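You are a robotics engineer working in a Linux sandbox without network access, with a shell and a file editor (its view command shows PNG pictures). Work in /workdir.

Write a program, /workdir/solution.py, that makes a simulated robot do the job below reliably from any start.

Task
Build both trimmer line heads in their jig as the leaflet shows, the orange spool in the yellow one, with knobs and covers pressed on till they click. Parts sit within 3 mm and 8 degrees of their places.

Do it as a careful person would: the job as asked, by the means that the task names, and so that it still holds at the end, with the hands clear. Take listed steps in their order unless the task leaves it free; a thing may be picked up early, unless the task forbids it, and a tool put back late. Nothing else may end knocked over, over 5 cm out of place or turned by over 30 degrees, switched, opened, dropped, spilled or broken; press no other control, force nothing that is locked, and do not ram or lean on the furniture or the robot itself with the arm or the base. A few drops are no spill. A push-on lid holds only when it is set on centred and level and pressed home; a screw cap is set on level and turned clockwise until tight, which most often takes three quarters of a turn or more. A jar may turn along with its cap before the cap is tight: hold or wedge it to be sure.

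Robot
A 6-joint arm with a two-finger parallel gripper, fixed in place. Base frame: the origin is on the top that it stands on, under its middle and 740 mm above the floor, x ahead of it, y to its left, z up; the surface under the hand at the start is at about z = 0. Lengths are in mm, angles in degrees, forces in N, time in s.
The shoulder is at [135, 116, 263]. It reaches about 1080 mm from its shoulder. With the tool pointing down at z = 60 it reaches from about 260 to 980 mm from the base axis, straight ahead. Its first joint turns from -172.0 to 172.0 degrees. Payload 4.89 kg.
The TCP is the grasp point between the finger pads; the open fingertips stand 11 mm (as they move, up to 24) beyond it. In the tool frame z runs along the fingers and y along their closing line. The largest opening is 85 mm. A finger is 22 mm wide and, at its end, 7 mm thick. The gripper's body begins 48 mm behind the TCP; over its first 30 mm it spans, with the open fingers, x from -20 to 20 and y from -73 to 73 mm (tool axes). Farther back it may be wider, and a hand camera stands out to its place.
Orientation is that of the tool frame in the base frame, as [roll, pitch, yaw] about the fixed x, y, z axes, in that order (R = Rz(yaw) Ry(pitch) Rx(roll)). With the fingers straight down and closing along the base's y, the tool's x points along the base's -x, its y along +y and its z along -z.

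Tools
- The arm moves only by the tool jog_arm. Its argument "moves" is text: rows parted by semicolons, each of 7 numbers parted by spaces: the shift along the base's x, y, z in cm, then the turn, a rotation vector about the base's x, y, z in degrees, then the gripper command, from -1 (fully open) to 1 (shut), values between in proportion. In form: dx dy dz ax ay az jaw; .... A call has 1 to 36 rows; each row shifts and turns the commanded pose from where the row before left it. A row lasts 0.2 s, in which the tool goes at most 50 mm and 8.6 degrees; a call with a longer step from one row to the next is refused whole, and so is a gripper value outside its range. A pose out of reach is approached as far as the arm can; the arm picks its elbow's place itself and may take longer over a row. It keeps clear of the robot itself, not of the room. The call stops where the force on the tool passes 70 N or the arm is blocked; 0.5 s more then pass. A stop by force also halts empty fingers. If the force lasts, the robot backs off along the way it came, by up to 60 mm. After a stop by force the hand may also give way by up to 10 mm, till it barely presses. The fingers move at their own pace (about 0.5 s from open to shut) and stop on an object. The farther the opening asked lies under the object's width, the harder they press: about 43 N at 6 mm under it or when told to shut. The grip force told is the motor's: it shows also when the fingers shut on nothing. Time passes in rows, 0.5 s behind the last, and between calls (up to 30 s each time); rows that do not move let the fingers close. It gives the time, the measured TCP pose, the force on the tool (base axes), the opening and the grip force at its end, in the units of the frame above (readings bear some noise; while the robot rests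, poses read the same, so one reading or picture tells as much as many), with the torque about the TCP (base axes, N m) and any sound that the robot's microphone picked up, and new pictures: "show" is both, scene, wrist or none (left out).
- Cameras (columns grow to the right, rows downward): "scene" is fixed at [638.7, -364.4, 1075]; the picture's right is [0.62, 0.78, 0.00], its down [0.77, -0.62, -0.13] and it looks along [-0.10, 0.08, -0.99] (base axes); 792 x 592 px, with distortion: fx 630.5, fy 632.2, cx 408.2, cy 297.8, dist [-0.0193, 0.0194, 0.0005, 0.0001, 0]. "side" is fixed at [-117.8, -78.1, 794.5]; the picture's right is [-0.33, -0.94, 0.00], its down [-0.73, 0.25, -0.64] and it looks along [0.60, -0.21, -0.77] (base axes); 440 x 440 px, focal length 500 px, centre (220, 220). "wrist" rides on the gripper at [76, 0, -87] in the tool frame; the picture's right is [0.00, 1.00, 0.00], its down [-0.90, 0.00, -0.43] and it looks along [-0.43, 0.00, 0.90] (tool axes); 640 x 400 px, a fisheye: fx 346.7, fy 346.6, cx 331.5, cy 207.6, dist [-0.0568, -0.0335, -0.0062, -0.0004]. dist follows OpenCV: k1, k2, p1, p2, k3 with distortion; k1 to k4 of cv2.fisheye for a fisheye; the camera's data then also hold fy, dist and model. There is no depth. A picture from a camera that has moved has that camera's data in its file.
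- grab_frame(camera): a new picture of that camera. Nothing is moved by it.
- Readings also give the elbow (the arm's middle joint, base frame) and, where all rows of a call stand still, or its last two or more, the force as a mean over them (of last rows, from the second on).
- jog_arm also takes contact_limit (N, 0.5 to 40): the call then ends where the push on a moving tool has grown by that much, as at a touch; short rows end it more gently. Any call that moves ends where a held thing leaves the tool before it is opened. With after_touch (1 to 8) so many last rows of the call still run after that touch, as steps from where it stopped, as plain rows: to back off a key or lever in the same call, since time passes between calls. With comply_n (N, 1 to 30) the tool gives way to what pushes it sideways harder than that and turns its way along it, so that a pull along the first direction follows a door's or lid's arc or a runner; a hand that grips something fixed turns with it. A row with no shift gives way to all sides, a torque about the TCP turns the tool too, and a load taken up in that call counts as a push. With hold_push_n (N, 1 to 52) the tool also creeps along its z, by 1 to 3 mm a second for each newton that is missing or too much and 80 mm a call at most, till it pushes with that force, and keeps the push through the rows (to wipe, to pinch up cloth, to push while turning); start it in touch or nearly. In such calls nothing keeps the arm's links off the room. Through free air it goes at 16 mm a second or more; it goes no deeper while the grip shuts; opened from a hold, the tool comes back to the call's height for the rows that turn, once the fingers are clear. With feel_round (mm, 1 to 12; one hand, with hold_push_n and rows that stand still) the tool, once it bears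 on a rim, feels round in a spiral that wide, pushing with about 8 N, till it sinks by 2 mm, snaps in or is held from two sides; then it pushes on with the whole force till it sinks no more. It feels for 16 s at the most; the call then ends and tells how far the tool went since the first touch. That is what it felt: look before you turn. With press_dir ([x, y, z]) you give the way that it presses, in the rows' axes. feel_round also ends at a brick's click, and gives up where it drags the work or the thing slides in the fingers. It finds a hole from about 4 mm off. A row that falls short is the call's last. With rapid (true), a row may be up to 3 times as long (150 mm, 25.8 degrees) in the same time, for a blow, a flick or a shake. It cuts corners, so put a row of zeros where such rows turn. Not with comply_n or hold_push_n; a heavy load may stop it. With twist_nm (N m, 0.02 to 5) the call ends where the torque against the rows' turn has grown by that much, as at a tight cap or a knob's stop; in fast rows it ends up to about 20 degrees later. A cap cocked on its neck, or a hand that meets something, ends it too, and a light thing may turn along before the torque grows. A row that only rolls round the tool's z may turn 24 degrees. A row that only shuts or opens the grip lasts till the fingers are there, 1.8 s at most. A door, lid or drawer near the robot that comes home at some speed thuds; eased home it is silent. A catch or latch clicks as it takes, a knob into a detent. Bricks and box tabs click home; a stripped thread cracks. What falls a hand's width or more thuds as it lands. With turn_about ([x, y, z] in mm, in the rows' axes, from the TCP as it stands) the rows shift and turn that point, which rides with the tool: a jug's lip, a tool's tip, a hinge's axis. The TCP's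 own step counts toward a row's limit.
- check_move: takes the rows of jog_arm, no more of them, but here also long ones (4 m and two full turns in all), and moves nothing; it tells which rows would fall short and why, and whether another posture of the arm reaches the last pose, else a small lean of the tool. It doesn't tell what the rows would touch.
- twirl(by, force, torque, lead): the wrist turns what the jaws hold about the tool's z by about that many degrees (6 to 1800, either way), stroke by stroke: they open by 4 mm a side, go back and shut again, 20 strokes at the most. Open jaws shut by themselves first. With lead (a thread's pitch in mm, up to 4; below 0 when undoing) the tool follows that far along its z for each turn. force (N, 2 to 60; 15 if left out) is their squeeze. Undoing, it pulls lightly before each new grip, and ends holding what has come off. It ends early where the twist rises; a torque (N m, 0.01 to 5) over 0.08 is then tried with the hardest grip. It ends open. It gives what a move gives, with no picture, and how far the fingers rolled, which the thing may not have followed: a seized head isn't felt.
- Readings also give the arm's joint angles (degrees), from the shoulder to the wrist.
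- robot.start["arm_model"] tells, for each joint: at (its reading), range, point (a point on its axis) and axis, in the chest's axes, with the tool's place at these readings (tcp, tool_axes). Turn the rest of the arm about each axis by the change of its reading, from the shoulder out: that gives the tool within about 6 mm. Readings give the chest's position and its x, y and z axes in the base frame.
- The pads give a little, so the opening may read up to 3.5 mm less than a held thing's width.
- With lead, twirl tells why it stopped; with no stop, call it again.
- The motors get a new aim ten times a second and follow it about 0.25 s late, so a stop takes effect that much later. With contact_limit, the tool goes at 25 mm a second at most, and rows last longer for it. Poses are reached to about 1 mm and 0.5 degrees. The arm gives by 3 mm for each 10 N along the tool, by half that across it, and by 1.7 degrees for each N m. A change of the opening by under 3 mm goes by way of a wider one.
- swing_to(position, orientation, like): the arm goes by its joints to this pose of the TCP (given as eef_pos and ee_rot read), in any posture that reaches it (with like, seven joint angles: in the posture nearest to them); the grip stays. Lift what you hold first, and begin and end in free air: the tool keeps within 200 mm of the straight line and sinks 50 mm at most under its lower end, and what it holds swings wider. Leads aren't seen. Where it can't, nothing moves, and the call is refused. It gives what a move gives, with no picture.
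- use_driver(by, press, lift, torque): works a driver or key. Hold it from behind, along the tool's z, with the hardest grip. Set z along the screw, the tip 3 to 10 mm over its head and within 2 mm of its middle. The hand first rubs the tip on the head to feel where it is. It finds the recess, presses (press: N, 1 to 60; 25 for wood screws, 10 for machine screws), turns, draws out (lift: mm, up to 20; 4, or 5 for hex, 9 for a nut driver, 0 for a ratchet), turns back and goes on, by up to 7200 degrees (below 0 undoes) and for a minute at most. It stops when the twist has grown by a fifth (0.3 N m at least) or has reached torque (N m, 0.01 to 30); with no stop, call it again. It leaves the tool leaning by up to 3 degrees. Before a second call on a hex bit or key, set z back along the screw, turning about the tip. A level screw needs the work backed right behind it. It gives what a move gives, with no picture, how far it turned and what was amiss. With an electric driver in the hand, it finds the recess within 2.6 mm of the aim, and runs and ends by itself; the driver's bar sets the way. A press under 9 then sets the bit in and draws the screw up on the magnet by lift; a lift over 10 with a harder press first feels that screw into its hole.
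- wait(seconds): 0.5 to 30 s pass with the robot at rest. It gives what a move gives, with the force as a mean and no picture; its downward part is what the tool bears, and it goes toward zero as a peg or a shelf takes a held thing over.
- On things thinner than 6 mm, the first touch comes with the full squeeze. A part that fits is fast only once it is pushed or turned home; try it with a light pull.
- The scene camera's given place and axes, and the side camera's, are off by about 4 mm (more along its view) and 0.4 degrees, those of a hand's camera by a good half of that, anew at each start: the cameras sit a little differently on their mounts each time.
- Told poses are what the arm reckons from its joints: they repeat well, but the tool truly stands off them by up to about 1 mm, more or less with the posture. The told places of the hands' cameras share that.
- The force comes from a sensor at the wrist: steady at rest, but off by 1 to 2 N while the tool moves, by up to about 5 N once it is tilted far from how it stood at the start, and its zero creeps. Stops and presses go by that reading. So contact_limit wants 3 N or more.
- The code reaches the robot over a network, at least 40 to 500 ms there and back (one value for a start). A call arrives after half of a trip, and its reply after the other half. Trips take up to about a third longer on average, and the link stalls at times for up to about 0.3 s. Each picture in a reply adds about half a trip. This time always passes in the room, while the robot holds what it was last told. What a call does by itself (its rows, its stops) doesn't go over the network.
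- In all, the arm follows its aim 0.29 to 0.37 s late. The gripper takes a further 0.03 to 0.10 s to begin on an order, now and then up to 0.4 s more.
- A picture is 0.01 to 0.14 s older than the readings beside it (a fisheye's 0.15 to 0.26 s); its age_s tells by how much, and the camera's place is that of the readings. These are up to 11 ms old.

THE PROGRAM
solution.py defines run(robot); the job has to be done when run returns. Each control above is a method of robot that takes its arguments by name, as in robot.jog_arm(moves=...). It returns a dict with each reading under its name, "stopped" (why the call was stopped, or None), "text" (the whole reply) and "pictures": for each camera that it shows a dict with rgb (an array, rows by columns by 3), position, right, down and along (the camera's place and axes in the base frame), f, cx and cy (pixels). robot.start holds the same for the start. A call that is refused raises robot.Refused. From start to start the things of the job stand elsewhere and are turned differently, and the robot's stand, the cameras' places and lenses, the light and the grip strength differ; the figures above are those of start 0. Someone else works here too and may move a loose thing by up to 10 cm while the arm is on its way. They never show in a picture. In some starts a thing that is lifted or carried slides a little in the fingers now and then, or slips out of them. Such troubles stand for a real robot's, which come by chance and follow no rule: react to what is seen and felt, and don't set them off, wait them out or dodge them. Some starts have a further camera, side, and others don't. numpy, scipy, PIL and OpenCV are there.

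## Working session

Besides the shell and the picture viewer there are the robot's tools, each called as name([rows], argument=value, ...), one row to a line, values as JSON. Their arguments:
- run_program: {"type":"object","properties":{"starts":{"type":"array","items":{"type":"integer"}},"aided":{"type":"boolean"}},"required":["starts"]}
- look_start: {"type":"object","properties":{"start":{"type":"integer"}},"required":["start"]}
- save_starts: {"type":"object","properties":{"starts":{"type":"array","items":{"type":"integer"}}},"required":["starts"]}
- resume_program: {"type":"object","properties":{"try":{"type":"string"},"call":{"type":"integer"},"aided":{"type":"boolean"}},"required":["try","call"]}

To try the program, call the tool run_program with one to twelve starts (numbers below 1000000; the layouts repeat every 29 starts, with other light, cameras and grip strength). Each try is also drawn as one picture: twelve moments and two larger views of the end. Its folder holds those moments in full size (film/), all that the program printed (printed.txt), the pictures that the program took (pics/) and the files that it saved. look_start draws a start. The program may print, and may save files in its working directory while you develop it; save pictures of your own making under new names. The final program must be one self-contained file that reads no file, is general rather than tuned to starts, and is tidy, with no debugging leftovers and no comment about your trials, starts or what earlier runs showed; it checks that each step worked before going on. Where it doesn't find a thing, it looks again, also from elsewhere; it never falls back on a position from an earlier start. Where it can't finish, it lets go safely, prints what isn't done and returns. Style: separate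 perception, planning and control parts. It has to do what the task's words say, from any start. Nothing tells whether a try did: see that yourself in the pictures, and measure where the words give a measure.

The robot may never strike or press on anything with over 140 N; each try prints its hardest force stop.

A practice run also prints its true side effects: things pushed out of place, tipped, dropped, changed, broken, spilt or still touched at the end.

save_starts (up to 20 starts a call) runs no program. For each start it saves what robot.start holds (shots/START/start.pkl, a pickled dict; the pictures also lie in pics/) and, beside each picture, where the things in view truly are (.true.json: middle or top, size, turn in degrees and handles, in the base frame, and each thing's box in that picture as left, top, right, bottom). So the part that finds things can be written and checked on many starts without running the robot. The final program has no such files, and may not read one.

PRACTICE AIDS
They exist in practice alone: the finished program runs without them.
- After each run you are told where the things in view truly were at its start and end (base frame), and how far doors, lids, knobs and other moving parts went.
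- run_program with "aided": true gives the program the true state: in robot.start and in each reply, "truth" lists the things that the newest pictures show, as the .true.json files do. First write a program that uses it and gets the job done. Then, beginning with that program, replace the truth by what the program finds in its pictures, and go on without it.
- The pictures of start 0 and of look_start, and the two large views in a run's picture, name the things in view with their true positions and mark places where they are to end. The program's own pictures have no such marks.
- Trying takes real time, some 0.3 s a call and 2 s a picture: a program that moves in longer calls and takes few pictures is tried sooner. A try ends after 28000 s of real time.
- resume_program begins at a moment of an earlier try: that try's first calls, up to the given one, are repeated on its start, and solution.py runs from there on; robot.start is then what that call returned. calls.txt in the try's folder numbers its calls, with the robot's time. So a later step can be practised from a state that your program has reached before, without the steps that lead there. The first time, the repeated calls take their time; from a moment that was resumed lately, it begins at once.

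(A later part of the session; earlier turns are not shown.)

```bash
cd /workdir && cat src/10_perception.py
```

```text
# ======================================================================================
# Perception
# ======================================================================================

TABLE_COLOUR = np.array([112.0, 140.0, 104.0], np.float32)   # every picture is balanced to this


def ramp(values, low, high):
    return np.clip((values - low) / (high - low), 0, 1)


def ray_hits_box(origin, ends, low, high):
    """Which of the lines from the origin to the ends pass through the box."""
    along = ends - origin
    along = np.where(abs(along) < 1e-9, 1e-9, along)
    first, second = (np.asarray(low) - origin) / along, (np.asarray(high) - origin) / along
    enter, leave = np.minimum(first, second).max(axis=-1), np.maximum(first, second).min(axis=-1)
    return (enter < leave) & (enter < 1) & (leave > 0)


def told_camera(picture):
    camera = pose(picture["position"])
    camera[:3, :3] = Rotation.from_matrix(np.stack([picture[axis] for axis in ("right", "down", "along")], axis=1)).as_matrix()
    return camera


class View:
    """One picture with its camera. The hand camera is placed by the tool pose and its mount on the tool."""

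    def __init__(self, picture, tool=None, opening=0.0, mount=None):
        self.tool, self.opening = tool, opening
        self.camera = told_camera(picture) if mount is None else tool @ mount
        self.focal = np.array([picture["f"], picture.get("fy", picture["f"])])
        self.centre = np.array([picture["cx"], picture["cy"]])
        self.fisheye = picture.get("model") == "fisheye"
        self.dist = np.asarray(picture.get("dist", np.zeros(5)), float)
        self._read_colours(np.ascontiguousarray(picture["rgb"], np.uint8))

    def _read_colours(self, rgb):
        hsv = cv2.cvtColor(rgb, cv2.COLOR_RGB2HSV)
        green = cv2.inRange(hsv, (32, 25, 40), (85, 130, 255)) > 0
        table = np.median(rgb[green], axis=0) if green.sum() > 2000 else TABLE_COLOUR
        self.image = cv2.GaussianBlur(rgb.astype(np.float32) * np.float32(TABLE_COLOUR / table), (0, 0), 0.7)
        hue, self.saturation, value = cv2.split(cv2.cvtColor(self.image, cv2.COLOR_RGB2HSV))
        self.hue, self.value = wrap(hue - 100) + 100, value
        small = cv2.resize(np.uint8(np.clip(value, 0, 255)), None, fx=0.125, fy=0.125, interpolation=cv2.INTER_AREA)
        around = cv2.resize(cv2.medianBlur(small, 25), value.shape[::-1]).astype(np.float32)
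        table = (ramp(self.hue, 80, 92) * ramp(self.hue, 150, 135) * ramp(self.saturation, 0.1, 0.17)
                 * ramp(self.saturation, 0.42, 0.34) * ramp(value / (around + 1), 0.3, 0.42))
        red, green, blue = cv2.split(self.image)
        metal = ramp((red + blue) / 2 - 0.77 * green, 5, 26) * ramp(self.saturation, 0.55, 0.4)
        self.tints = {
            "table": table, "thing": 1 - table, "metal": metal,
            "paper": (1 - table) * ramp(value, 90, 120) * ramp(self.saturation, 0.45, 0.3),
            "yellow": ramp(self.hue, 25, 33) * ramp(self.hue, 90, 78) * ramp(self.saturation, 0.15, 0.4),
            "red": ramp(self.hue, -45, -30) * ramp(self.hue, 20, 10) * ramp(self.saturation, 0.1, 0.35)}
        scale = 1 / (8 * (self.image.mean(axis=2, keepdims=True) + 40))
        across, down = (cv2.Sobel(self.image, cv2.CV_32F, *way) * scale for way in ((1, 0), (0, 1)))
        self.structure = np.dstack([(a * b).sum(axis=2) for a, b in ((across, across), (across, down), (down, down))])

    @property
    def eye(self):
        return self.camera[:3, 3]

    def project(self, points, camera=None):
        local = apply(inverse(self.camera if camera is None else camera), points)
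        flat, k = local[..., :2], self.dist
        if self.fisheye:
            off_axis = length(flat) + 1e-9
            angle = np.minimum(np.arctan2(off_axis, local[..., 2]), 1.3)
            flat = flat * (angle * np.polyval([*k[3::-1], 1], angle ** 2) / off_axis)[..., None]
        else:
            flat = np.clip(flat / np.maximum(local[..., 2:], 1.0), -1.5, 1.5)
            flat = flat * np.polyval([k[4], k[1], k[0], 1], (flat ** 2).sum(axis=-1, keepdims=True))
        return flat * self.focal + self.centre

    def pixel_size(self, point):
        return length(point - self.eye) / self.focal[0]

    def shows(self, points):
        """Which points lie in the picture, and behind neither the fingers nor the plinth."""
        pixels = self.project(points)
        shown = (pixels > 3).all(axis=-1) & (pixels < np.array(self.value.shape[::-1]) - 4).all(axis=-1)
        shown &= ~ray_hits_box(self.eye, points, *PLINTH)
        if self.tool is None:
            return shown
        shown &= length(pixels - self.centre) < 315
        to_tool = inverse(self.tool)
        eye, ends = apply(to_tool, self.eye), apply(to_tool, points)
        ends[..., 1] = abs(ends[..., 1])
        gap, tip = self.opening / 2 - 0.5, fingertip(self.opening)
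        for low, high in (((-12, gap, tip - 38), (12, gap + 10, tip + 1.5)),
                          ((-10, gap, tip - 40), (10, gap + 19, tip - 5)),
                          ((-21, gap - 1, -80), (21, 76, tip - 34))):
            shown &= ~ray_hits_box(eye, ends, low, high)
        return shown

    def sample(self, layer, pixels):
        """The layer's values at these pixels, of which there may be a list or a table."""
        pixels = np.asarray(pixels, np.float32)
        table = pixels if pixels.ndim == 3 else pixels[None]
        values = cv2.remap(layer, table, None, cv2.INTER_LINEAR, borderMode=cv2.BORDER_REPLICATE)
        return values if pixels.ndim == 3 else values[0]

    def edge_strength(self, pixels, normals):
        """From 0 to 1: how clearly an edge with that normal passes through each pixel."""
        uu, uv, vv = np.moveaxis(self.sample(self.structure, pixels), -1, 0)
        u, v = normals[..., 0], normals[..., 1]
        across = np.maximum(uu * u * u + 2 * uv * u * v + vv * v * v, 0)
        contrast = np.maximum(np.sqrt(across) - np.sqrt(np.maximum(uu + vv - across, 0)), 0)
        return contrast / (contrast + 0.06)


# ---- Fitting shapes to pictures --------------------------------------------------------

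def in_sight(view, shape, frame, local_points, blockers=(), beyond=0.0):
    """Which points of a thing the view shows; blockers are shapes with poses that may hide them.

    With beyond, the line of sight has to stay free that far behind the points.
    """
    points = apply(frame, local_points)
    shown = view.shows(points)
    rays = points[:, None] + unit(view.eye - points)[:, None] * np.arange(0.8 - beyond, 85, 1.0)[:, None]
    for other, where in [(shape, frame), *blockers]:
        shown &= ~other.solid(apply(inverse(where), rays)).any(axis=1)
    return shown


def visible_edges(view, shape, frame, blockers=()):
    """The edge points that the view shows: in the thing's frame, as pixels, and their normals."""
    edges = shape.edges_from(apply(inverse(frame), view.eye))
    edges = edges[in_sight(view, shape, frame, edges[:, :3], blockers)]
    pixels = view.project(apply(frame, edges[:, :3]))
    tangents = view.project(apply(frame, edges[:, :3] + edges[:, 3:] * 0.2)) - pixels
    clear = length(tangents) > 0.04 / view.pixel_size(frame[:3, 3])
    return edges[clear, :3], pixels[clear], unit(tangents[clear])[:, ::-1] * [1, -1]


def likeness(view, shape, frame, shifts=np.zeros((1, 3)), blockers=(), tinted=True):
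    """From 0 to 1, for each shift of the pose: how much the picture looks like the shape there."""
    def pixels_of(local_points):
        points = apply(frame, local_points)
        pixels = view.project(points)
        slopes = np.stack([view.project(points + axis) - pixels for axis in np.eye(3)])
        return pixels + np.tensordot(shifts, slopes, 1)

    def mean_tint(local_points, beyond=0.0):
        shown = local_points[in_sight(view, shape, frame, local_points, blockers, beyond)]
        return view.sample(view.tints[shape.tint], pixels_of(shown)).mean(axis=1) if len(shown) > 2 else 0.5

    points, _, normals = visible_edges(view, shape, frame, blockers)
    if len(points) < 0.2 * len(shape.edges):
        return np.zeros(len(shifts))
    edges = view.edge_strength(pixels_of(points), normals).mean(axis=1)
    if not tinted or shape.inside is None:
        return edges
    return 0.65 * edges + 0.35 * (mean_tint(shape.inside) - mean_tint(shape.outside, 30))


def scan(view, shape, frames, reach, axes=np.eye(3)[:2], **options):
    """The best of the poses, each tried at shifts of up to reach along two axes, and its likeness."""
    count = int(np.ceil(reach / (1.1 * view.pixel_size(frames[0][:3, 3]))))
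    steps = np.linspace(-reach, reach, 2 * min(count, 24) + 1)
    shifts = np.array(list(itertools.product(steps, steps))) @ axes
    best, best_score = frames[0], -1.0
    for frame in frames:
        scores = likeness(view, shape, frame, shifts, **options)
        if scores.max() > best_score:
            best, best_score = shifted(frame, shifts[scores.argmax()]), float(scores.max())
    return best, best_score


def match_edges(view, shape, frame, width, blockers=()):
    """Pairs edge points of the shape with the picture's edges within width pixels of them."""
    points, pixels, normals = visible_edges(view, shape, frame, blockers)
    if not len(points):
        return points, pixels, normals, np.zeros(0)
    offsets = np.arange(-width - 1, width + 1.01, 0.25)
    profiles = view.sample(view.image, pixels[:, None] + normals[:, None] * offsets[:, None])
    slopes, offsets = length(profiles[:, 4:] - profiles[:, :-4]), offsets[3:-3]
    left, middle, right = slopes[:, :-2], slopes[:, 1:-1], slopes[:, 2:]
    peaks = np.where((middle >= left) & (middle >= right), middle, 0)
    chosen = np.arange(len(points)), (np.sqrt(peaks) * np.exp(-(offsets / width) ** 2)).argmax(axis=1)
    bend = np.minimum(left[chosen] - 2 * middle[chosen] + right[chosen], -1e-6)
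    found = offsets[chosen[1]] + 0.25 * np.clip(0.5 * (left[chosen] - right[chosen]) / bend, -1, 1)
    contrast = peaks[chosen] / (profiles.mean(axis=(1, 2)) + 40)
    return points, pixels + normals * found[:, None], normals, ramp(contrast, 0.015, 0.12)


def solve(match, residuals, spreads, widths):
    """Robust Gauss-Newton steps, matching edges anew at each search width.

    The unknowns start at zero, and are expected to lie within about their spreads of it.
    """
    spreads = np.asarray(spreads, float)
    unknowns = np.zeros(len(spreads))
    for width in widths:
        matches = match(unknowns, width)
        strength = np.concatenate([weights for *_, weights in matches])
        for _ in range(2):
            misses = residuals(unknowns, matches)
            slopes = np.stack([(residuals(unknowns + step, matches) - misses) * 100
                               for step in np.eye(len(spreads)) / 100], axis=1)
            weighted = slopes.T * strength / (1 + (misses / (0.2 * width + 0.1)) ** 2)
            unknowns -= np.linalg.solve(weighted @ slopes + np.diag(spreads ** -2),
                                        weighted @ misses + unknowns * spreads ** -2)
    return unknowns


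def edge_misses(view, frame, matches, camera=None):
    points, pixels, normals, _ = matches
    return ((view.project(apply(frame, points), camera) - pixels) * normals).sum(axis=1)


ON_TABLE = (3, 3, 0.01, 0.01, 0.01, 8)      # spreads of a fit: along, then about, the thing's axes
ON_TABLE_TWO_VIEWS = (3, 3, 0.7, 0.01, 0.01, 8)
ANY_WAY = (2, 2, 2, 3, 3, 3)


def fit(views, shape, frame, spreads=ON_TABLE, widths=(3, 2, 1.5, 1.5), blockers=()):
    """Refines a pose so that the shape's edges fall on those in the views."""
    def moved(unknowns):
        return frame @ pose(unknowns[:3], unknowns[3:])

    def match(unknowns, width):
        return [match_edges(view, shape, moved(unknowns), width, blockers) for view in views]

    def residuals(unknowns, matches):
        return np.concatenate([edge_misses(view, moved(unknowns), pairs) for view, pairs in zip(views, matches)])

    return moved(solve(match, residuals, spreads, widths))


def calibrate(views, jig, mount):
    """Refines the jig's pose and the hand camera's mount, from views all round the jig."""
    def as_seen(view):
        frame = jig
        for reach, depths in ((12, range(-15, 16, 3)), (3, range(-2, 3))):
            frame, _ = scan(view, JIG, [shifted(frame, depth * UP) for depth in depths], reach)
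        return fit([view], JIG, frame, (3, 3, 3, 0.3, 0.3, 2))

    def placed(unknowns):
        return jig @ upright(*unknowns[6:8], yaw=unknowns[8]), mount @ pose(unknowns[:3], unknowns[3:6])

    def match(unknowns, width):
        if width > 3:
            return first_matches
        frame, camera = placed(unknowns)
        for view in views:
            view.camera = view.tool @ camera
        return [match_edges(view, JIG, frame, width) for view in views]

    def residuals(unknowns, matches):
        frame, camera = placed(unknowns)
        return np.concatenate([edge_misses(view, frame, pairs, view.tool @ camera) for view, pairs in zip(views, matches)])

    first_matches = [match_edges(view, JIG, as_seen(view), 1.5) for view in views]
    return placed(solve(match, residuals, (2, 2, 3, 0.1, 0.1, 0.1, 10, 10, 3), (40, 15, 5, 3, 2, 1.5, 1.5)))


# ---- Finding things --------------------------------------------------------------------

class TopView:
    """A view redrawn from above, as if all that it shows lay at one height."""

    def __init__(self, view, middle, half, height, step=2.0):
        self.view, self.step = view, step
        steps = np.arange(-half, half + 0.1, step)
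        x, y = np.meshgrid(middle[0] + steps, middle[1] + steps)
        self.points = np.dstack([x, y, np.full_like(x, height)])
        self.pixels = view.project(self.points)
        self.known = view.shows(self.points).astype(np.float32)

    def mean(self, tint, outer, inner=0.0, least_known=0.45):
        """The mean tint over a disc or ring round each place; NaN where too little of it is known."""
        steps = np.arange(-np.ceil(outer / self.step), np.ceil(outer / self.step) + 1) * self.step
        radius = np.hypot(*np.meshgrid(steps, steps))
        kernel = np.float32((radius <= outer) & (radius >= inner))
        tinted = self.view.sample(self.view.tints[tint], self.pixels) * self.known
        total, known = (cv2.filter2D(layer, -1, kernel / kernel.sum(), borderType=cv2.BORDER_CONSTANT)
                        for layer in (tinted, self.known))
        return np.where(known > least_known, total / np.maximum(known, least_known), np.nan)

    def peaks(self, scores, least, spacing, count=12):
        """The places of the highest scores, best first."""
        scores, found = np.nan_to_num(scores, nan=-1.0), []
        while len(found) < count and scores.max() > least:
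            row, column = np.unravel_index(scores.argmax(), scores.shape)
            found.append(self.points[row, column])
            cv2.circle(scores, (int(column), int(row)), int(spacing / self.step), -1.0, -1)
        return found


def find_jig(views):
    """The jig's pose, from its yellow and its red ring, or None."""
    best, best_score = None, 0.3
    for view in views:
        top = TopView(view, (300, -250), 800, RING_TOP, 2.5)
        rings = {}
        for colour in ("yellow", "red"):
            scores = top.mean(colour, 49, 42) - top.mean(colour, 35) - top.mean("table", 35) - top.mean(colour, 62, 55)
            rings[colour] = top.peaks(scores, 0.08, 40, 4)
        for colour, side in (("yellow", 1), ("red", -1)):
            for ring in rings[colour]:
                frames = [upright(*ring[:2], yaw=yaw) @ pose((-side * RING_X, 0, 0)) for yaw in range(0, 360, 3)]
                plain = [view.sample(view.tints["table"], view.project(apply(frame, JIG.edges[::4, :3] * [1, 0.6, 1]))).mean()
                         for frame in frames]
                frames = [frame for frame, table in zip(frames, plain) if table < min(plain) + 0.05 < 0.2]
                if frames:
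                    frame = fit([view], JIG, scan(view, JIG, frames, 4)[0])
                    score = likeness(view, JIG, frame)[0] * view.shows(apply(frame, JIG.edges[:, :3])).mean()
                    if score > best_score and rings_match(view, frame):
                        best, best_score = frame, score
    return best


def rings_match(view, jig):
    """Whether the jig's yellow and red ring are where this pose has them."""
    first, second = (view.project(apply(jig, spots(arc(45.7, RING_TOP, 40, x=x)))) for x in (RING_X, -RING_X))
    lead = view.tints["yellow"] - view.tints["red"]
    return view.sample(lead, first).mean() - view.sample(lead, second).mean() > 0.3


def find_leaflet(views, jig, guess=None):
    """The pose of the leaflet that stands behind the jig, from the borders of its face, or None.

    A guess is refined, as far as the views allow.
    """
    slope = unit(np.array([0, LEAFLET_DEPTH, LEAFLET_HEIGHT]))
    along, up = np.linspace(-200, 200, 16)[:, None] * [1.0, 0, 0], np.linspace(10, 130, 8)[:, None] * slope

    def score(frames, inset):
        borders = [(along, slope)] + [(up + [side * LEAFLET_HALF, 0, 0], np.array([-side, 0, 0])) for side in (1, -1)]
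        total = np.zeros((len(frames), 3))
        for index, (points, inward) in enumerate(borders):
            inner, outer = ((points + way * inset * inward) @ frames[:, :3, :3].transpose(0, 2, 1) + frames[:, None, :3, 3]
                            for way in (1, -1))
            for view in views:
                paper, table = view.tints["paper"], view.tints["table"]
                match = view.sample(paper, view.project(inner)) * view.sample(table, view.project(outer))
                total[:, index] += (match * view.shows(inner) * view.shows(outer)).mean(axis=1)
        return total

    best = jig @ upright(0, -280, yaw=180) if guess is None else guess
    stages = [((260, 170, 8), (41, 35, 5), 9), ((24, 16, 3), (13, 13, 7), 4), ((5, 4, 0.8), (7, 7, 5), 2)]
    for halves, counts, inset in stages[:2] if guess is None else stages[1:]:
        grid = itertools.product(*(np.linspace(-half, half, count) for half, count in zip(halves, counts)))
        frames = np.array([best @ upright(x, y, yaw=yaw) for x, y, yaw in grid])
        scores = score(frames, inset)
        chosen = (scores @ [2, 1, 1] - 0.001 * length(frames[:, :3, 3] - best[:3, 3])).argmax()
        best = frames[chosen]
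    front, left, right = scores[chosen]
    return best if front > 0.4 and (guess is not None or max(left, right) > 0.3) else guess


def behind_leaflet(view, leaflet, points):
    """Which points the leaflet hides or covers."""
    slope = np.degrees(np.arctan2(LEAFLET_HEIGHT, LEAFLET_DEPTH))
    to_face = inverse(leaflet @ pose(turn=(slope, 0, 0)))
    size = np.hypot(LEAFLET_DEPTH, LEAFLET_HEIGHT)
    hidden = ray_hits_box(apply(to_face, view.eye), apply(to_face, points),
                          (-LEAFLET_HALF - 7, -7, -4), (LEAFLET_HALF + 7, size + 7, 4))
    local = apply(inverse(leaflet), points)
    return hidden | ((abs(local[..., 0]) < LEAFLET_HALF + 7) & (local[..., 1] > -5))


def colour_of(view, kind, frame):
    """The part's colour: empty for the kinds that have but one, None if it is not this kind's."""
    shown = kind.shape.inside[in_sight(view, kind.shape, frame, kind.shape.inside)]
    if len(shown) < 0.6 * len(kind.shape.inside):
        return None
    pixels = view.project(apply(frame, shown))
    hue, saturation, value = (view.sample(layer, pixels) for layer in (view.hue, view.saturation, view.value))
    if kind.name == "knob":
        return "" if np.median(value) < 85 and np.median(saturation) < 0.45 else None
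    if kind.name in ("eyelet", "spring"):
        return "" if np.median(saturation) < 0.4 else None
    hue = np.median(hue[saturation >= np.median(saturation)])
    if np.percentile(saturation, 80) < 0.12 or np.median(value) < 35:
        return None
    if kind.name == "spool":
        stem = view.sample(view.saturation, view.project(apply(frame, spots(arc(5, 39, 8)))))
        return None if np.median(stem) > 0.3 else "orange" if 5 < hue < 60 else "green" if 95 < hue < 160 else None
    return "red" if -45 < hue < 20 else "yellow" if 25 < hue < 90 else None


def recognise(view, kind, place, reach):
    """The upright part of this kind that fits best within reach of the place, or None."""
    turns = range(0, 180, 10) if kind.name == "eyelet" else [0]
    frame, _ = scan(view, kind.shape, [upright(*place[:2], yaw=yaw) for yaw in turns], reach)
    if kind.name == "housing":
        frame, _ = scan(view, kind.shape, [frame @ pose(turn=(0, 0, yaw)) for yaw in range(0, 180, 3)], 0.8)
    frame = fit([view], kind.shape, frame)
    colour = colour_of(view, kind, frame)
    if colour is None:
        return None
    return Part(kind, colour, frame, float(likeness(view, kind.shape, frame)[0]), view.pixel_size(frame[:3, 3]))


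def identify(view, kinds, place, reach):
    """The upright part of one of these kinds that stands within reach of the place, or None."""
    parts = [recognise(view, kind, place, reach) for kind in kinds]
    return max((part for part in parts if part and part.score > part.kind.least_score), key=lambda part: part.score, default=None)


def find_parts(view, jig, leaflet, middle, half):
    """The loose, upright parts that the view shows in a square round the middle."""
    top = TopView(view, middle, half + 60, 12.0)
    on_jig = abs(apply(inverse(jig), top.points)[..., :2]) < PLATE_HALF + 2
    top.known *= ~on_jig.all(axis=-1) & ~behind_leaflet(view, leaflet, top.points)
    found = []
    for names, radius, margin, fill, reach in ((("housing", "cover"), 43, 16, 0.6, 12), (("spool",), 29, 16, 0.3, 14),
                                               (("knob",), 16, 13, 0.7, 8), (("eyelet", "spring"), 10, 10, 0.25, 6)):
        bare = top.mean("table", radius + margin + 8, radius + margin, least_known=0.5)
        scores = top.mean("thing", radius, least_known=0.8) * ramp(bare, 0.55, 0.8)
        for place in top.peaks(scores, fill, 2 * radius, count=16):
            if max(abs(place[:2] - middle[:2])) < half and all(apart(pose(place), part.pose) > part.kind.radius + 5 for part in found):
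                found += filter(None, [identify(view, [KINDS[name] for name in names], place, reach)])
    return found


def table_test(view):
    """A test of whether the view shows bare table within a radius of each place."""
    def is_bare(places, radius):
        disc = np.vstack([spots(arc(share * radius, 0, 14)) for share in (0.15, 0.45, 0.75, 1.0)])
        points = places[:, None] + disc
        tints = view.sample(view.tints["table"], view.project(points))
        return (tints.mean(axis=1) > 0.9) & view.shows(points).all(axis=1)
    return is_bare
```

```bash
cd /workdir && cat src/20_planning.py
```

```text
# ======================================================================================
# Planning
# ======================================================================================

CLEARANCE = 7.0
FULL_OPENING = 85.0
CAMERA_SEAT = np.array([76.0, 0.0, -87.0])      # in the tool frame
SHOULDER = np.array([60.0, 0.0, 263.0])         # on the first joint's axis
UPPER_ARM, FOREARM, SIDE_STEP, WRIST_LINK, HAND_LENGTH = 425.0, 392.0, 134.0, 100.0, 242.0


def straight(start, goal, step):
    """Poses along the line to the goal, at most step mm and 8 degrees apart."""
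    shift, turn = goal[:3, 3] - start[:3, 3], turn_between(start, goal)
    count = int(max(1, np.ceil(length(shift) / step), np.ceil(length(turn) / 8.0)))
    turned = shifted(start, -start[:3, 3])
    return [pose(start[:3, 3] + shift * share, turn * share) @ turned for share in np.arange(1, count + 1) / count]


def arm_posture(tools):
    """For each tool pose: whether it is in reach, the hand's unwrapped yaw, and spheres round the links."""
    tool_x, tool_z = tools[:, :3, 0], tools[:, :3, 2]
    wrist = tools[:, :3, 3] - HAND_LENGTH * tool_z - SHOULDER
    base_turn = np.degrees(np.arctan2(wrist[:, 1], wrist[:, 0]) - np.arcsin(SIDE_STEP / np.maximum(length(wrist[:, :2]), SIDE_STEP)))
    outward = np.stack([np.cos(np.radians(base_turn)), np.sin(np.radians(base_turn)), 0 * base_turn], axis=1)
    sideways = np.cross(UP, outward)
    link = unit(np.cross(sideways, tool_z))
    roll = np.degrees(np.arctan2((np.cross(link, tool_x) * tool_z).sum(axis=1), (link * tool_x).sum(axis=1)))
    forearm_end = wrist + WRIST_LINK * link - SIDE_STEP * sideways
    out, span = (forearm_end * outward).sum(axis=1), length(forearm_end)
    rise = np.arctan2(forearm_end[:, 2], out) + np.arccos(
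        np.clip((UPPER_ARM ** 2 + span ** 2 - FOREARM ** 2) / (2 * UPPER_ARM * span), -1, 1))
    elbow = UPPER_ARM * (np.cos(rise)[:, None] * outward + np.sin(rise)[:, None] * UP)
    in_reach = (out > 125) & (span < UPPER_ARM + FOREARM - 14) & (abs(base_turn) < 165) & (abs(roll) < 168)
    links = [forearm_end + share * (elbow - forearm_end) for share in np.linspace(0, 1, 9)]
    links += [forearm_end + share * SIDE_STEP * sideways for share in (0.5, 1)]
    return in_reach, base_turn + 180 - roll, np.stack(links, axis=1) + SHOULDER


def hand_spheres(opening):
    """Centres and radii of spheres that cover the hand, in the tool frame."""
    gap, tip = opening / 2, fingertip(opening)
    finger = np.array([(-6, gap + 4, tip - 5, 6), (6, gap + 4, tip - 5, 6), (0, gap + 7, tip - 18, 12),
                       (0, gap + 13, tip - 38, 17), (0, 44 + gap / 5, -62, 22)])
    body = [(0, 0, -75, 38), (0, 0, -112, 46), (0, 0, -155, 46), (0, 0, -198, 48), (0, 0, -242, 62),
            (88, 0, -105, 32), (52, 0, -118, 26), (-52, 0, -100, 27)]
    spheres = np.vstack([finger, finger * [1, -1, 1, 1], body])
    return spheres[:, :3], spheres[:, 3]


def box_distance(points, low, high):
    return length(np.maximum(np.maximum(low - points, points - high), 0))


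class Room:
    """What the arm has to keep clear of."""

    def __init__(self, jig, leaflet):
        self.jig, self.leaflet = jig, leaflet
        self.loose = []         # the parts that have been seen on the table
        self.placed = []        # the parts in the jig

    def fixed_distance(self, points):
        """How far the points are from the leaflet, the wall behind it, and the robot's stand."""
        x, y, z = np.moveaxis(apply(inverse(self.leaflet), points), -1, 0)
        face = (z * LEAFLET_DEPTH - (y + 8) * LEAFLET_HEIGHT) / np.hypot(LEAFLET_DEPTH, LEAFLET_HEIGHT)
        outside = np.stack([np.maximum(np.maximum(face, -8 - y), z - LEAFLET_HEIGHT - 5), abs(x) - LEAFLET_HALF - 12], axis=-1)
        leaflet = np.where(outside.max(axis=-1) > 0, length(np.maximum(outside, 0)), outside.max(axis=-1))
        wall = (points - apply(self.leaflet, (0, LEAFLET_DEPTH, 0))) @ self.jig[:3, 1]
        plinth = box_distance(points, PLINTH[0] * [1, 1, 0], PLINTH[1])
        column = np.maximum(length(points[..., :2] - SHOULDER[:2]) - 78, points[..., 2] - SHOULDER[2] - 80)
        return np.min([leaflet, wall, plinth, column, length(points[..., :2] - CAMERA_POST) - 25], axis=0)

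    def clearance(self, tools, opening, without=None):
        """For each tool pose, the least gap between the arm and the room; far below zero if out of reach."""
        tools = np.asarray(tools)
        in_reach, _, links = arm_posture(tools)
        centres, radii = hand_spheres(opening)
        points = centres @ tools[:, :3, :3].transpose(0, 2, 1) + tools[:, None, :3, 3]
        gaps = self.fixed_distance(points)
        gaps = np.minimum(gaps, box_distance(apply(inverse(self.jig), points), [*-PLATE_HALF, 0], [*PLATE_HALF, RING_TOP]))
        for part in self.loose + self.placed:
            if part is not without:
                beside = length(points[..., :2] - part.pose[:2, 3]) - part.kind.radius
                above = points[..., 2] - part.pose[2, 3] - part.kind.height
                gaps = np.minimum(gaps, np.hypot(np.maximum(beside, 0), np.maximum(above, 0)))
        gaps = np.minimum((gaps - radii).min(axis=1), self.fixed_distance(links).min(axis=1) - 60)
        return np.where(in_reach, gaps, -100.0)

    def is_free(self, places, radius, without=None):
        """Whether discs of that radius on the table touch nothing that is known."""
        gaps = np.minimum(self.fixed_distance(places * [1, 1, 0]),
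                          box_distance(apply(inverse(self.jig), places)[..., :2], -PLATE_HALF, PLATE_HALF))
        for part in self.loose:
            if part is not without:
                gaps = np.minimum(gaps, length(places[..., :2] - part.pose[:2, 3]) - part.kind.radius)
        return gaps > radius

    def travel_height(self):
        """A height at which anything passes over the parts, loose or placed."""
        return max([40.0] + [part.pose[2, 3] + part.kind.height for part in self.placed]) + 9.0


def unwrapped_yaw(tool):
    """The hand's yaw, counted on in full turns as far as the last joint has turned."""
    rough = arm_posture(tool[None])[1][0]
    return rough + wrap(yaw_of(tool) - rough)


def traverse(start, goal, bend):
    """Poses from start to goal, straight (bend 0) or round the base (bend 1), within the wrist's range."""
    ends = np.array([start[:3, 3], goal[:3, 3]]) - SHOULDER
    radii, bearings = length(ends[:, :2]), np.degrees(np.arctan2(ends[:, 1], ends[:, 0]))
    yaws = [unwrapped_yaw(start), unwrapped_yaw(goal)]
    first, last = (pose(turn=(0, 0, -yaw)) @ shifted(end, -end[:3, 3]) for yaw, end in zip(yaws, (start, goal)))
    tip = turn_between(first, last)
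    way = length(ends[1] - ends[0]) * (1 + 0.7 * bend)
    count = int(np.ceil(max(1, way / 36, np.hypot(yaws[1] - yaws[0], length(tip)) / 7.5)))
    poses = []
    for share in np.arange(1, count + 1) / count:
        line = ends[0] + share * (ends[1] - ends[0])
        curve = np.interp(share, (0, 1), radii) * heading(np.interp(share, (0, 1), bearings)) + line[2] * UP
        place = SHOULDER + line + bend * (curve - line)
        poses.append(pose(place, (0, 0, np.interp(share, (0, 1), yaws))) @ pose(turn=tip * share) @ first)
    return poses


def plan_route(room, start, goal, opening, load=None):
    """A clear path to the goal: up, across and down. The load is a held part, posed in the tool frame."""
    def raised(tool, height):
        low = apply(tool, (0, 0, fingertip(opening)))[2] - 0.2 * tilt_of(tool @ pose(turn=(180, 0, 0)))
        if load:
            part = tool @ load.pose
            low = min(low, part[2, 3] - load.kind.radius * np.sin(np.radians(min(tilt_of(part), 90))))
        return shifted(tool, max(0.0, height - low) * UP)

    def is_clear(poses):
        if load and (room.fixed_distance((np.array(poses) @ load.pose)[:, :3, 3]) < load.kind.radius + 2).any():
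            return False
        return room.clearance(poses, opening).min() > least

    least = min(CLEARANCE, room.clearance([start, goal], opening).min() - 1)
    for extra in (0, 30, 70, 130, 200, 270):
        height = room.travel_height() + extra
        first, last = raised(start, height), raised(goal, height)
        vias = [raised(hand_pose(apply(room.jig, (x, 60, 0)), yaw), height)
                for x in (0, -170, 170) for yaw in (yaw_of(goal), yaw_of(start), yaw_of(room.jig) + 90)]
        ways = itertools.chain((traverse(first, last, bend) for bend in (0, 1)),
                               (traverse(first, via, 1) + traverse(via, last, 1) for via in vias))
        for way in ways:
            if is_clear(way):
                rising = straight(start, first, 30) if first[2, 3] > start[2, 3] + 0.5 else []
                sinking = straight(last, goal, 30) if last[2, 3] > goal[2, 3] + 0.5 else []
                return rising + way + sinking
    raise Trouble("no clear way for the arm")


def travel_cost(start, tools):
    """Roughly the seconds that it takes to get to each tool pose."""
    turn = abs(arm_posture(tools)[1] - arm_posture(start[None])[1])
    return np.maximum(length(tools[:, :3, 3] - start[:3, 3]) / 180, turn / 38)


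# ---- Grasps ----------------------------------------------------------------------------

@dataclass(eq=False)
class Grasp:
    """A way to take an upright part. Only a direct one serves to put it into the jig."""
    yaw: float          # of the hand, from the part's own if that is keyed
    lean: float
    width: float
    direct: bool

    @property
    def opening(self):
        return self.width + 13.0

    def tool(self, part):
        kind, lean = part.kind, np.radians(self.lean)
        yaw = self.yaw + (yaw_of(part.pose) if kind.keyed else 0.0)
        height = max(kind.grip_height, kind.ledge + 2.0 + FINGER_WIDTH / 2 * abs(np.sin(lean)))
        tips = part.pose[:3, 3] + height * UP + 4 * np.sin(2 * lean) * heading(yaw)
        return hand_pose(tips, yaw, self.lean) @ pose((0, 0, -fingertip(self.width)))

    def hover(self, part):
        """The pose over the grasp at which the fingers are clear of the part."""
        return shifted(self.tool(part), (part.kind.height - part.kind.grip_height + 9.0) * UP)


def possible_grasps(kind):
    """Every grasp of this kind of part, each with a cost that prefers the direct ones."""
    for lean in (0, 12, -12, 20, -20, 28, -28, 36, -36):
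        lean_cost = 0 if lean == 0 else 40 + abs(lean) * (1.0 if lean > 0 else 1.6)
        if kind.name == "eyelet":
            for yaw in (90, 270):
                yield Grasp(yaw, lean, kind.grip_width, lean == 0), lean_cost
                yield Grasp(yaw + 90, lean, EYELET_LENGTH, False), lean_cost + 30
        else:
            for yaw in range(0, 360, 15):
                askew = abs(wrap(yaw - 90, 180)) if kind.keyed else 0       # a lug is to face the camera
                yield Grasp(yaw, lean, kind.grip_width, lean == 0), lean_cost + askew / 6


def plan_grasps(room, part, start):
    """The clear grasps of a part, best first."""
    grasps, costs = zip(*possible_grasps(part.kind))
    tools = np.array([grasp.tool(part) for grasp in grasps])
    gaps = np.min([room.clearance(tools + rise * np.outer(np.eye(4)[2], np.eye(4)[3]), grasps[0].opening, without=part)
                   for rise in (0, 25, 50)], axis=0)
    costs = np.array(costs) + travel_cost(start, tools) + np.maximum(25 - gaps, 0) / 2
    return [grasps[index] for index in np.argsort(costs) if gaps[index] > CLEARANCE]


def plan_overlook(room, part, hover, opening):
    """A clear pose near the hover from which the camera looks down on the part as steeply as it can."""
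    tools = []
    for rise in (65, 100):
        high = shifted(hover, rise * UP)
        centred = (part.pose[:3, 3] - apply(high, CAMERA_SEAT)) * [1, 1, 0] + 22 * unit(high[:3, 0] * [1, 1, 0])
        tools += [shifted(high, share * centred) for share in (1.0, 0.7, 0.4, 0.0)]
    tools = np.array(tools)
    good = (room.clearance(tools, opening) > CLEARANCE) & in_field(tools, part.pose[None, :3, 3], wide=True)[:, 0]
    return tools[good.argmax()] if good.any() else shifted(hover, 20 * UP)


def plan_set_down(room, load, start, opening, green):
    """A tool pose that stands the held part upright on a free place, from where it can be taken directly."""
    held = start @ load.pose
    grid = itertools.product(np.arange(-360, 361, 24), np.arange(-168, 241, 24), [0])
    places = apply(room.jig, np.array(list(grid)))
    places = places[room.is_free(places, load.kind.radius + 28) & green(places, load.kind.radius + 14)]
    for place in places[np.argsort(length(places - held[:3, 3]) + 0.6 * length(places - room.jig[:3, 3]))][:60]:
        for turn in (0, 45, -45, 90, -90):
            part = Part(load.kind, load.colour, upright(*place[:2], yaw=yaw_of(held) + turn))
            tool = part.pose @ inverse(load.pose)
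            if room.clearance([tool, shifted(tool, 50 * UP)], opening).min() > CLEARANCE:
                if sum(grasp.direct for grasp in plan_grasps(room, part, tool)) > (0 if load.kind.name == "eyelet" else 12):
                    return tool
    raise Trouble(f"no free place to set the {load} down")


# ---- Viewpoints ------------------------------------------------------------------------

def in_field(tools, points, wide=False):
    """For each tool pose and point: whether the hand camera sees it well, past the fingers."""
    rays = points - (tools[:, :3, :3] @ CAMERA_SEAT + tools[:, :3, 3])[:, None]
    x, y, z = np.moveaxis(rays @ tools[:, :3, :3], -1, 0)
    angle = np.degrees(np.arctan2(-x, z))
    well = (angle > 0) & (angle < (40 if wide else 31)) & (abs(y) < 0.8 * z) & (length(rays) < 380)
    return well & (wide | (length(rays[..., :2]) < -rays[..., 2]))


def calibration_poses(jig):
    """Views of the jig from all round, most of them as near as when a part is put in."""
    poses = []
    for turn, x, height in ((0, RING_X, 48), (45, 0, 170), (90, RING_X, 48), (90, -RING_X, 48), (180, -RING_X, 48),
                            (225, 0, 170), (270, -RING_X, 48), (270, RING_X, 48)):
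        back = 0.25 * (height - 48) * heading(turn)
        poses.append(hand_pose(apply(jig, back + (x, 0, height)), yaw_of(jig) + turn))
    return poses


class Search:
    """Keeps track of where on the table parts may still be unseen, and picks the next viewpoint."""

    def __init__(self, room):
        self.room = room
        cells = np.array(list(itertools.product(np.arange(-560, 561, 35), np.arange(-385, 386, 35), [10.0])))
        free = room.is_free(apply(room.jig, cells), 5)
        self.cells = apply(room.jig, cells[free])
        self.unseen = 1 / (1 + (cells[free, 0] / 380) ** 6 + (cells[free, 1] / 240) ** 6)
        grid = itertools.product(range(-480, 481, 80), range(-240, 321, 80), range(0, 360, 45), (-10, 15))
        tools = np.array([hand_pose(apply(room.jig, (x, y, 185)), yaw_of(room.jig) + yaw, lean) for x, y, yaw, lean in grid])
        self.tools = tools[room.clearance(tools, FULL_OPENING) > 3 * CLEARANCE]
        self.fields = in_field(self.tools, self.cells)

    def suspect(self, place, radius=110.0):
        """Something may have moved to somewhere round this place."""
        self.unseen = np.maximum(self.unseen, 4 / (1 + (length(self.cells[:, :2] - place[:2]) / radius) ** 8))

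    def next_viewpoint(self, start):
        index = (self.fields @ self.unseen / (8 + travel_cost(start, self.tools))).argmax()
        tool = self.tools[index]
        self.unseen[self.fields[index]] *= 0.5
        self.tools, self.fields = np.delete(self.tools, index, axis=0), np.delete(self.fields, index, axis=0)
        return tool

    def note(self, view):
        seen = in_field(view.tool[None], self.cells)[0] & view.shows(self.cells)
        self.unseen[seen & ~behind_leaflet(view, self.room.leaflet, self.cells)] *= 0.06
```

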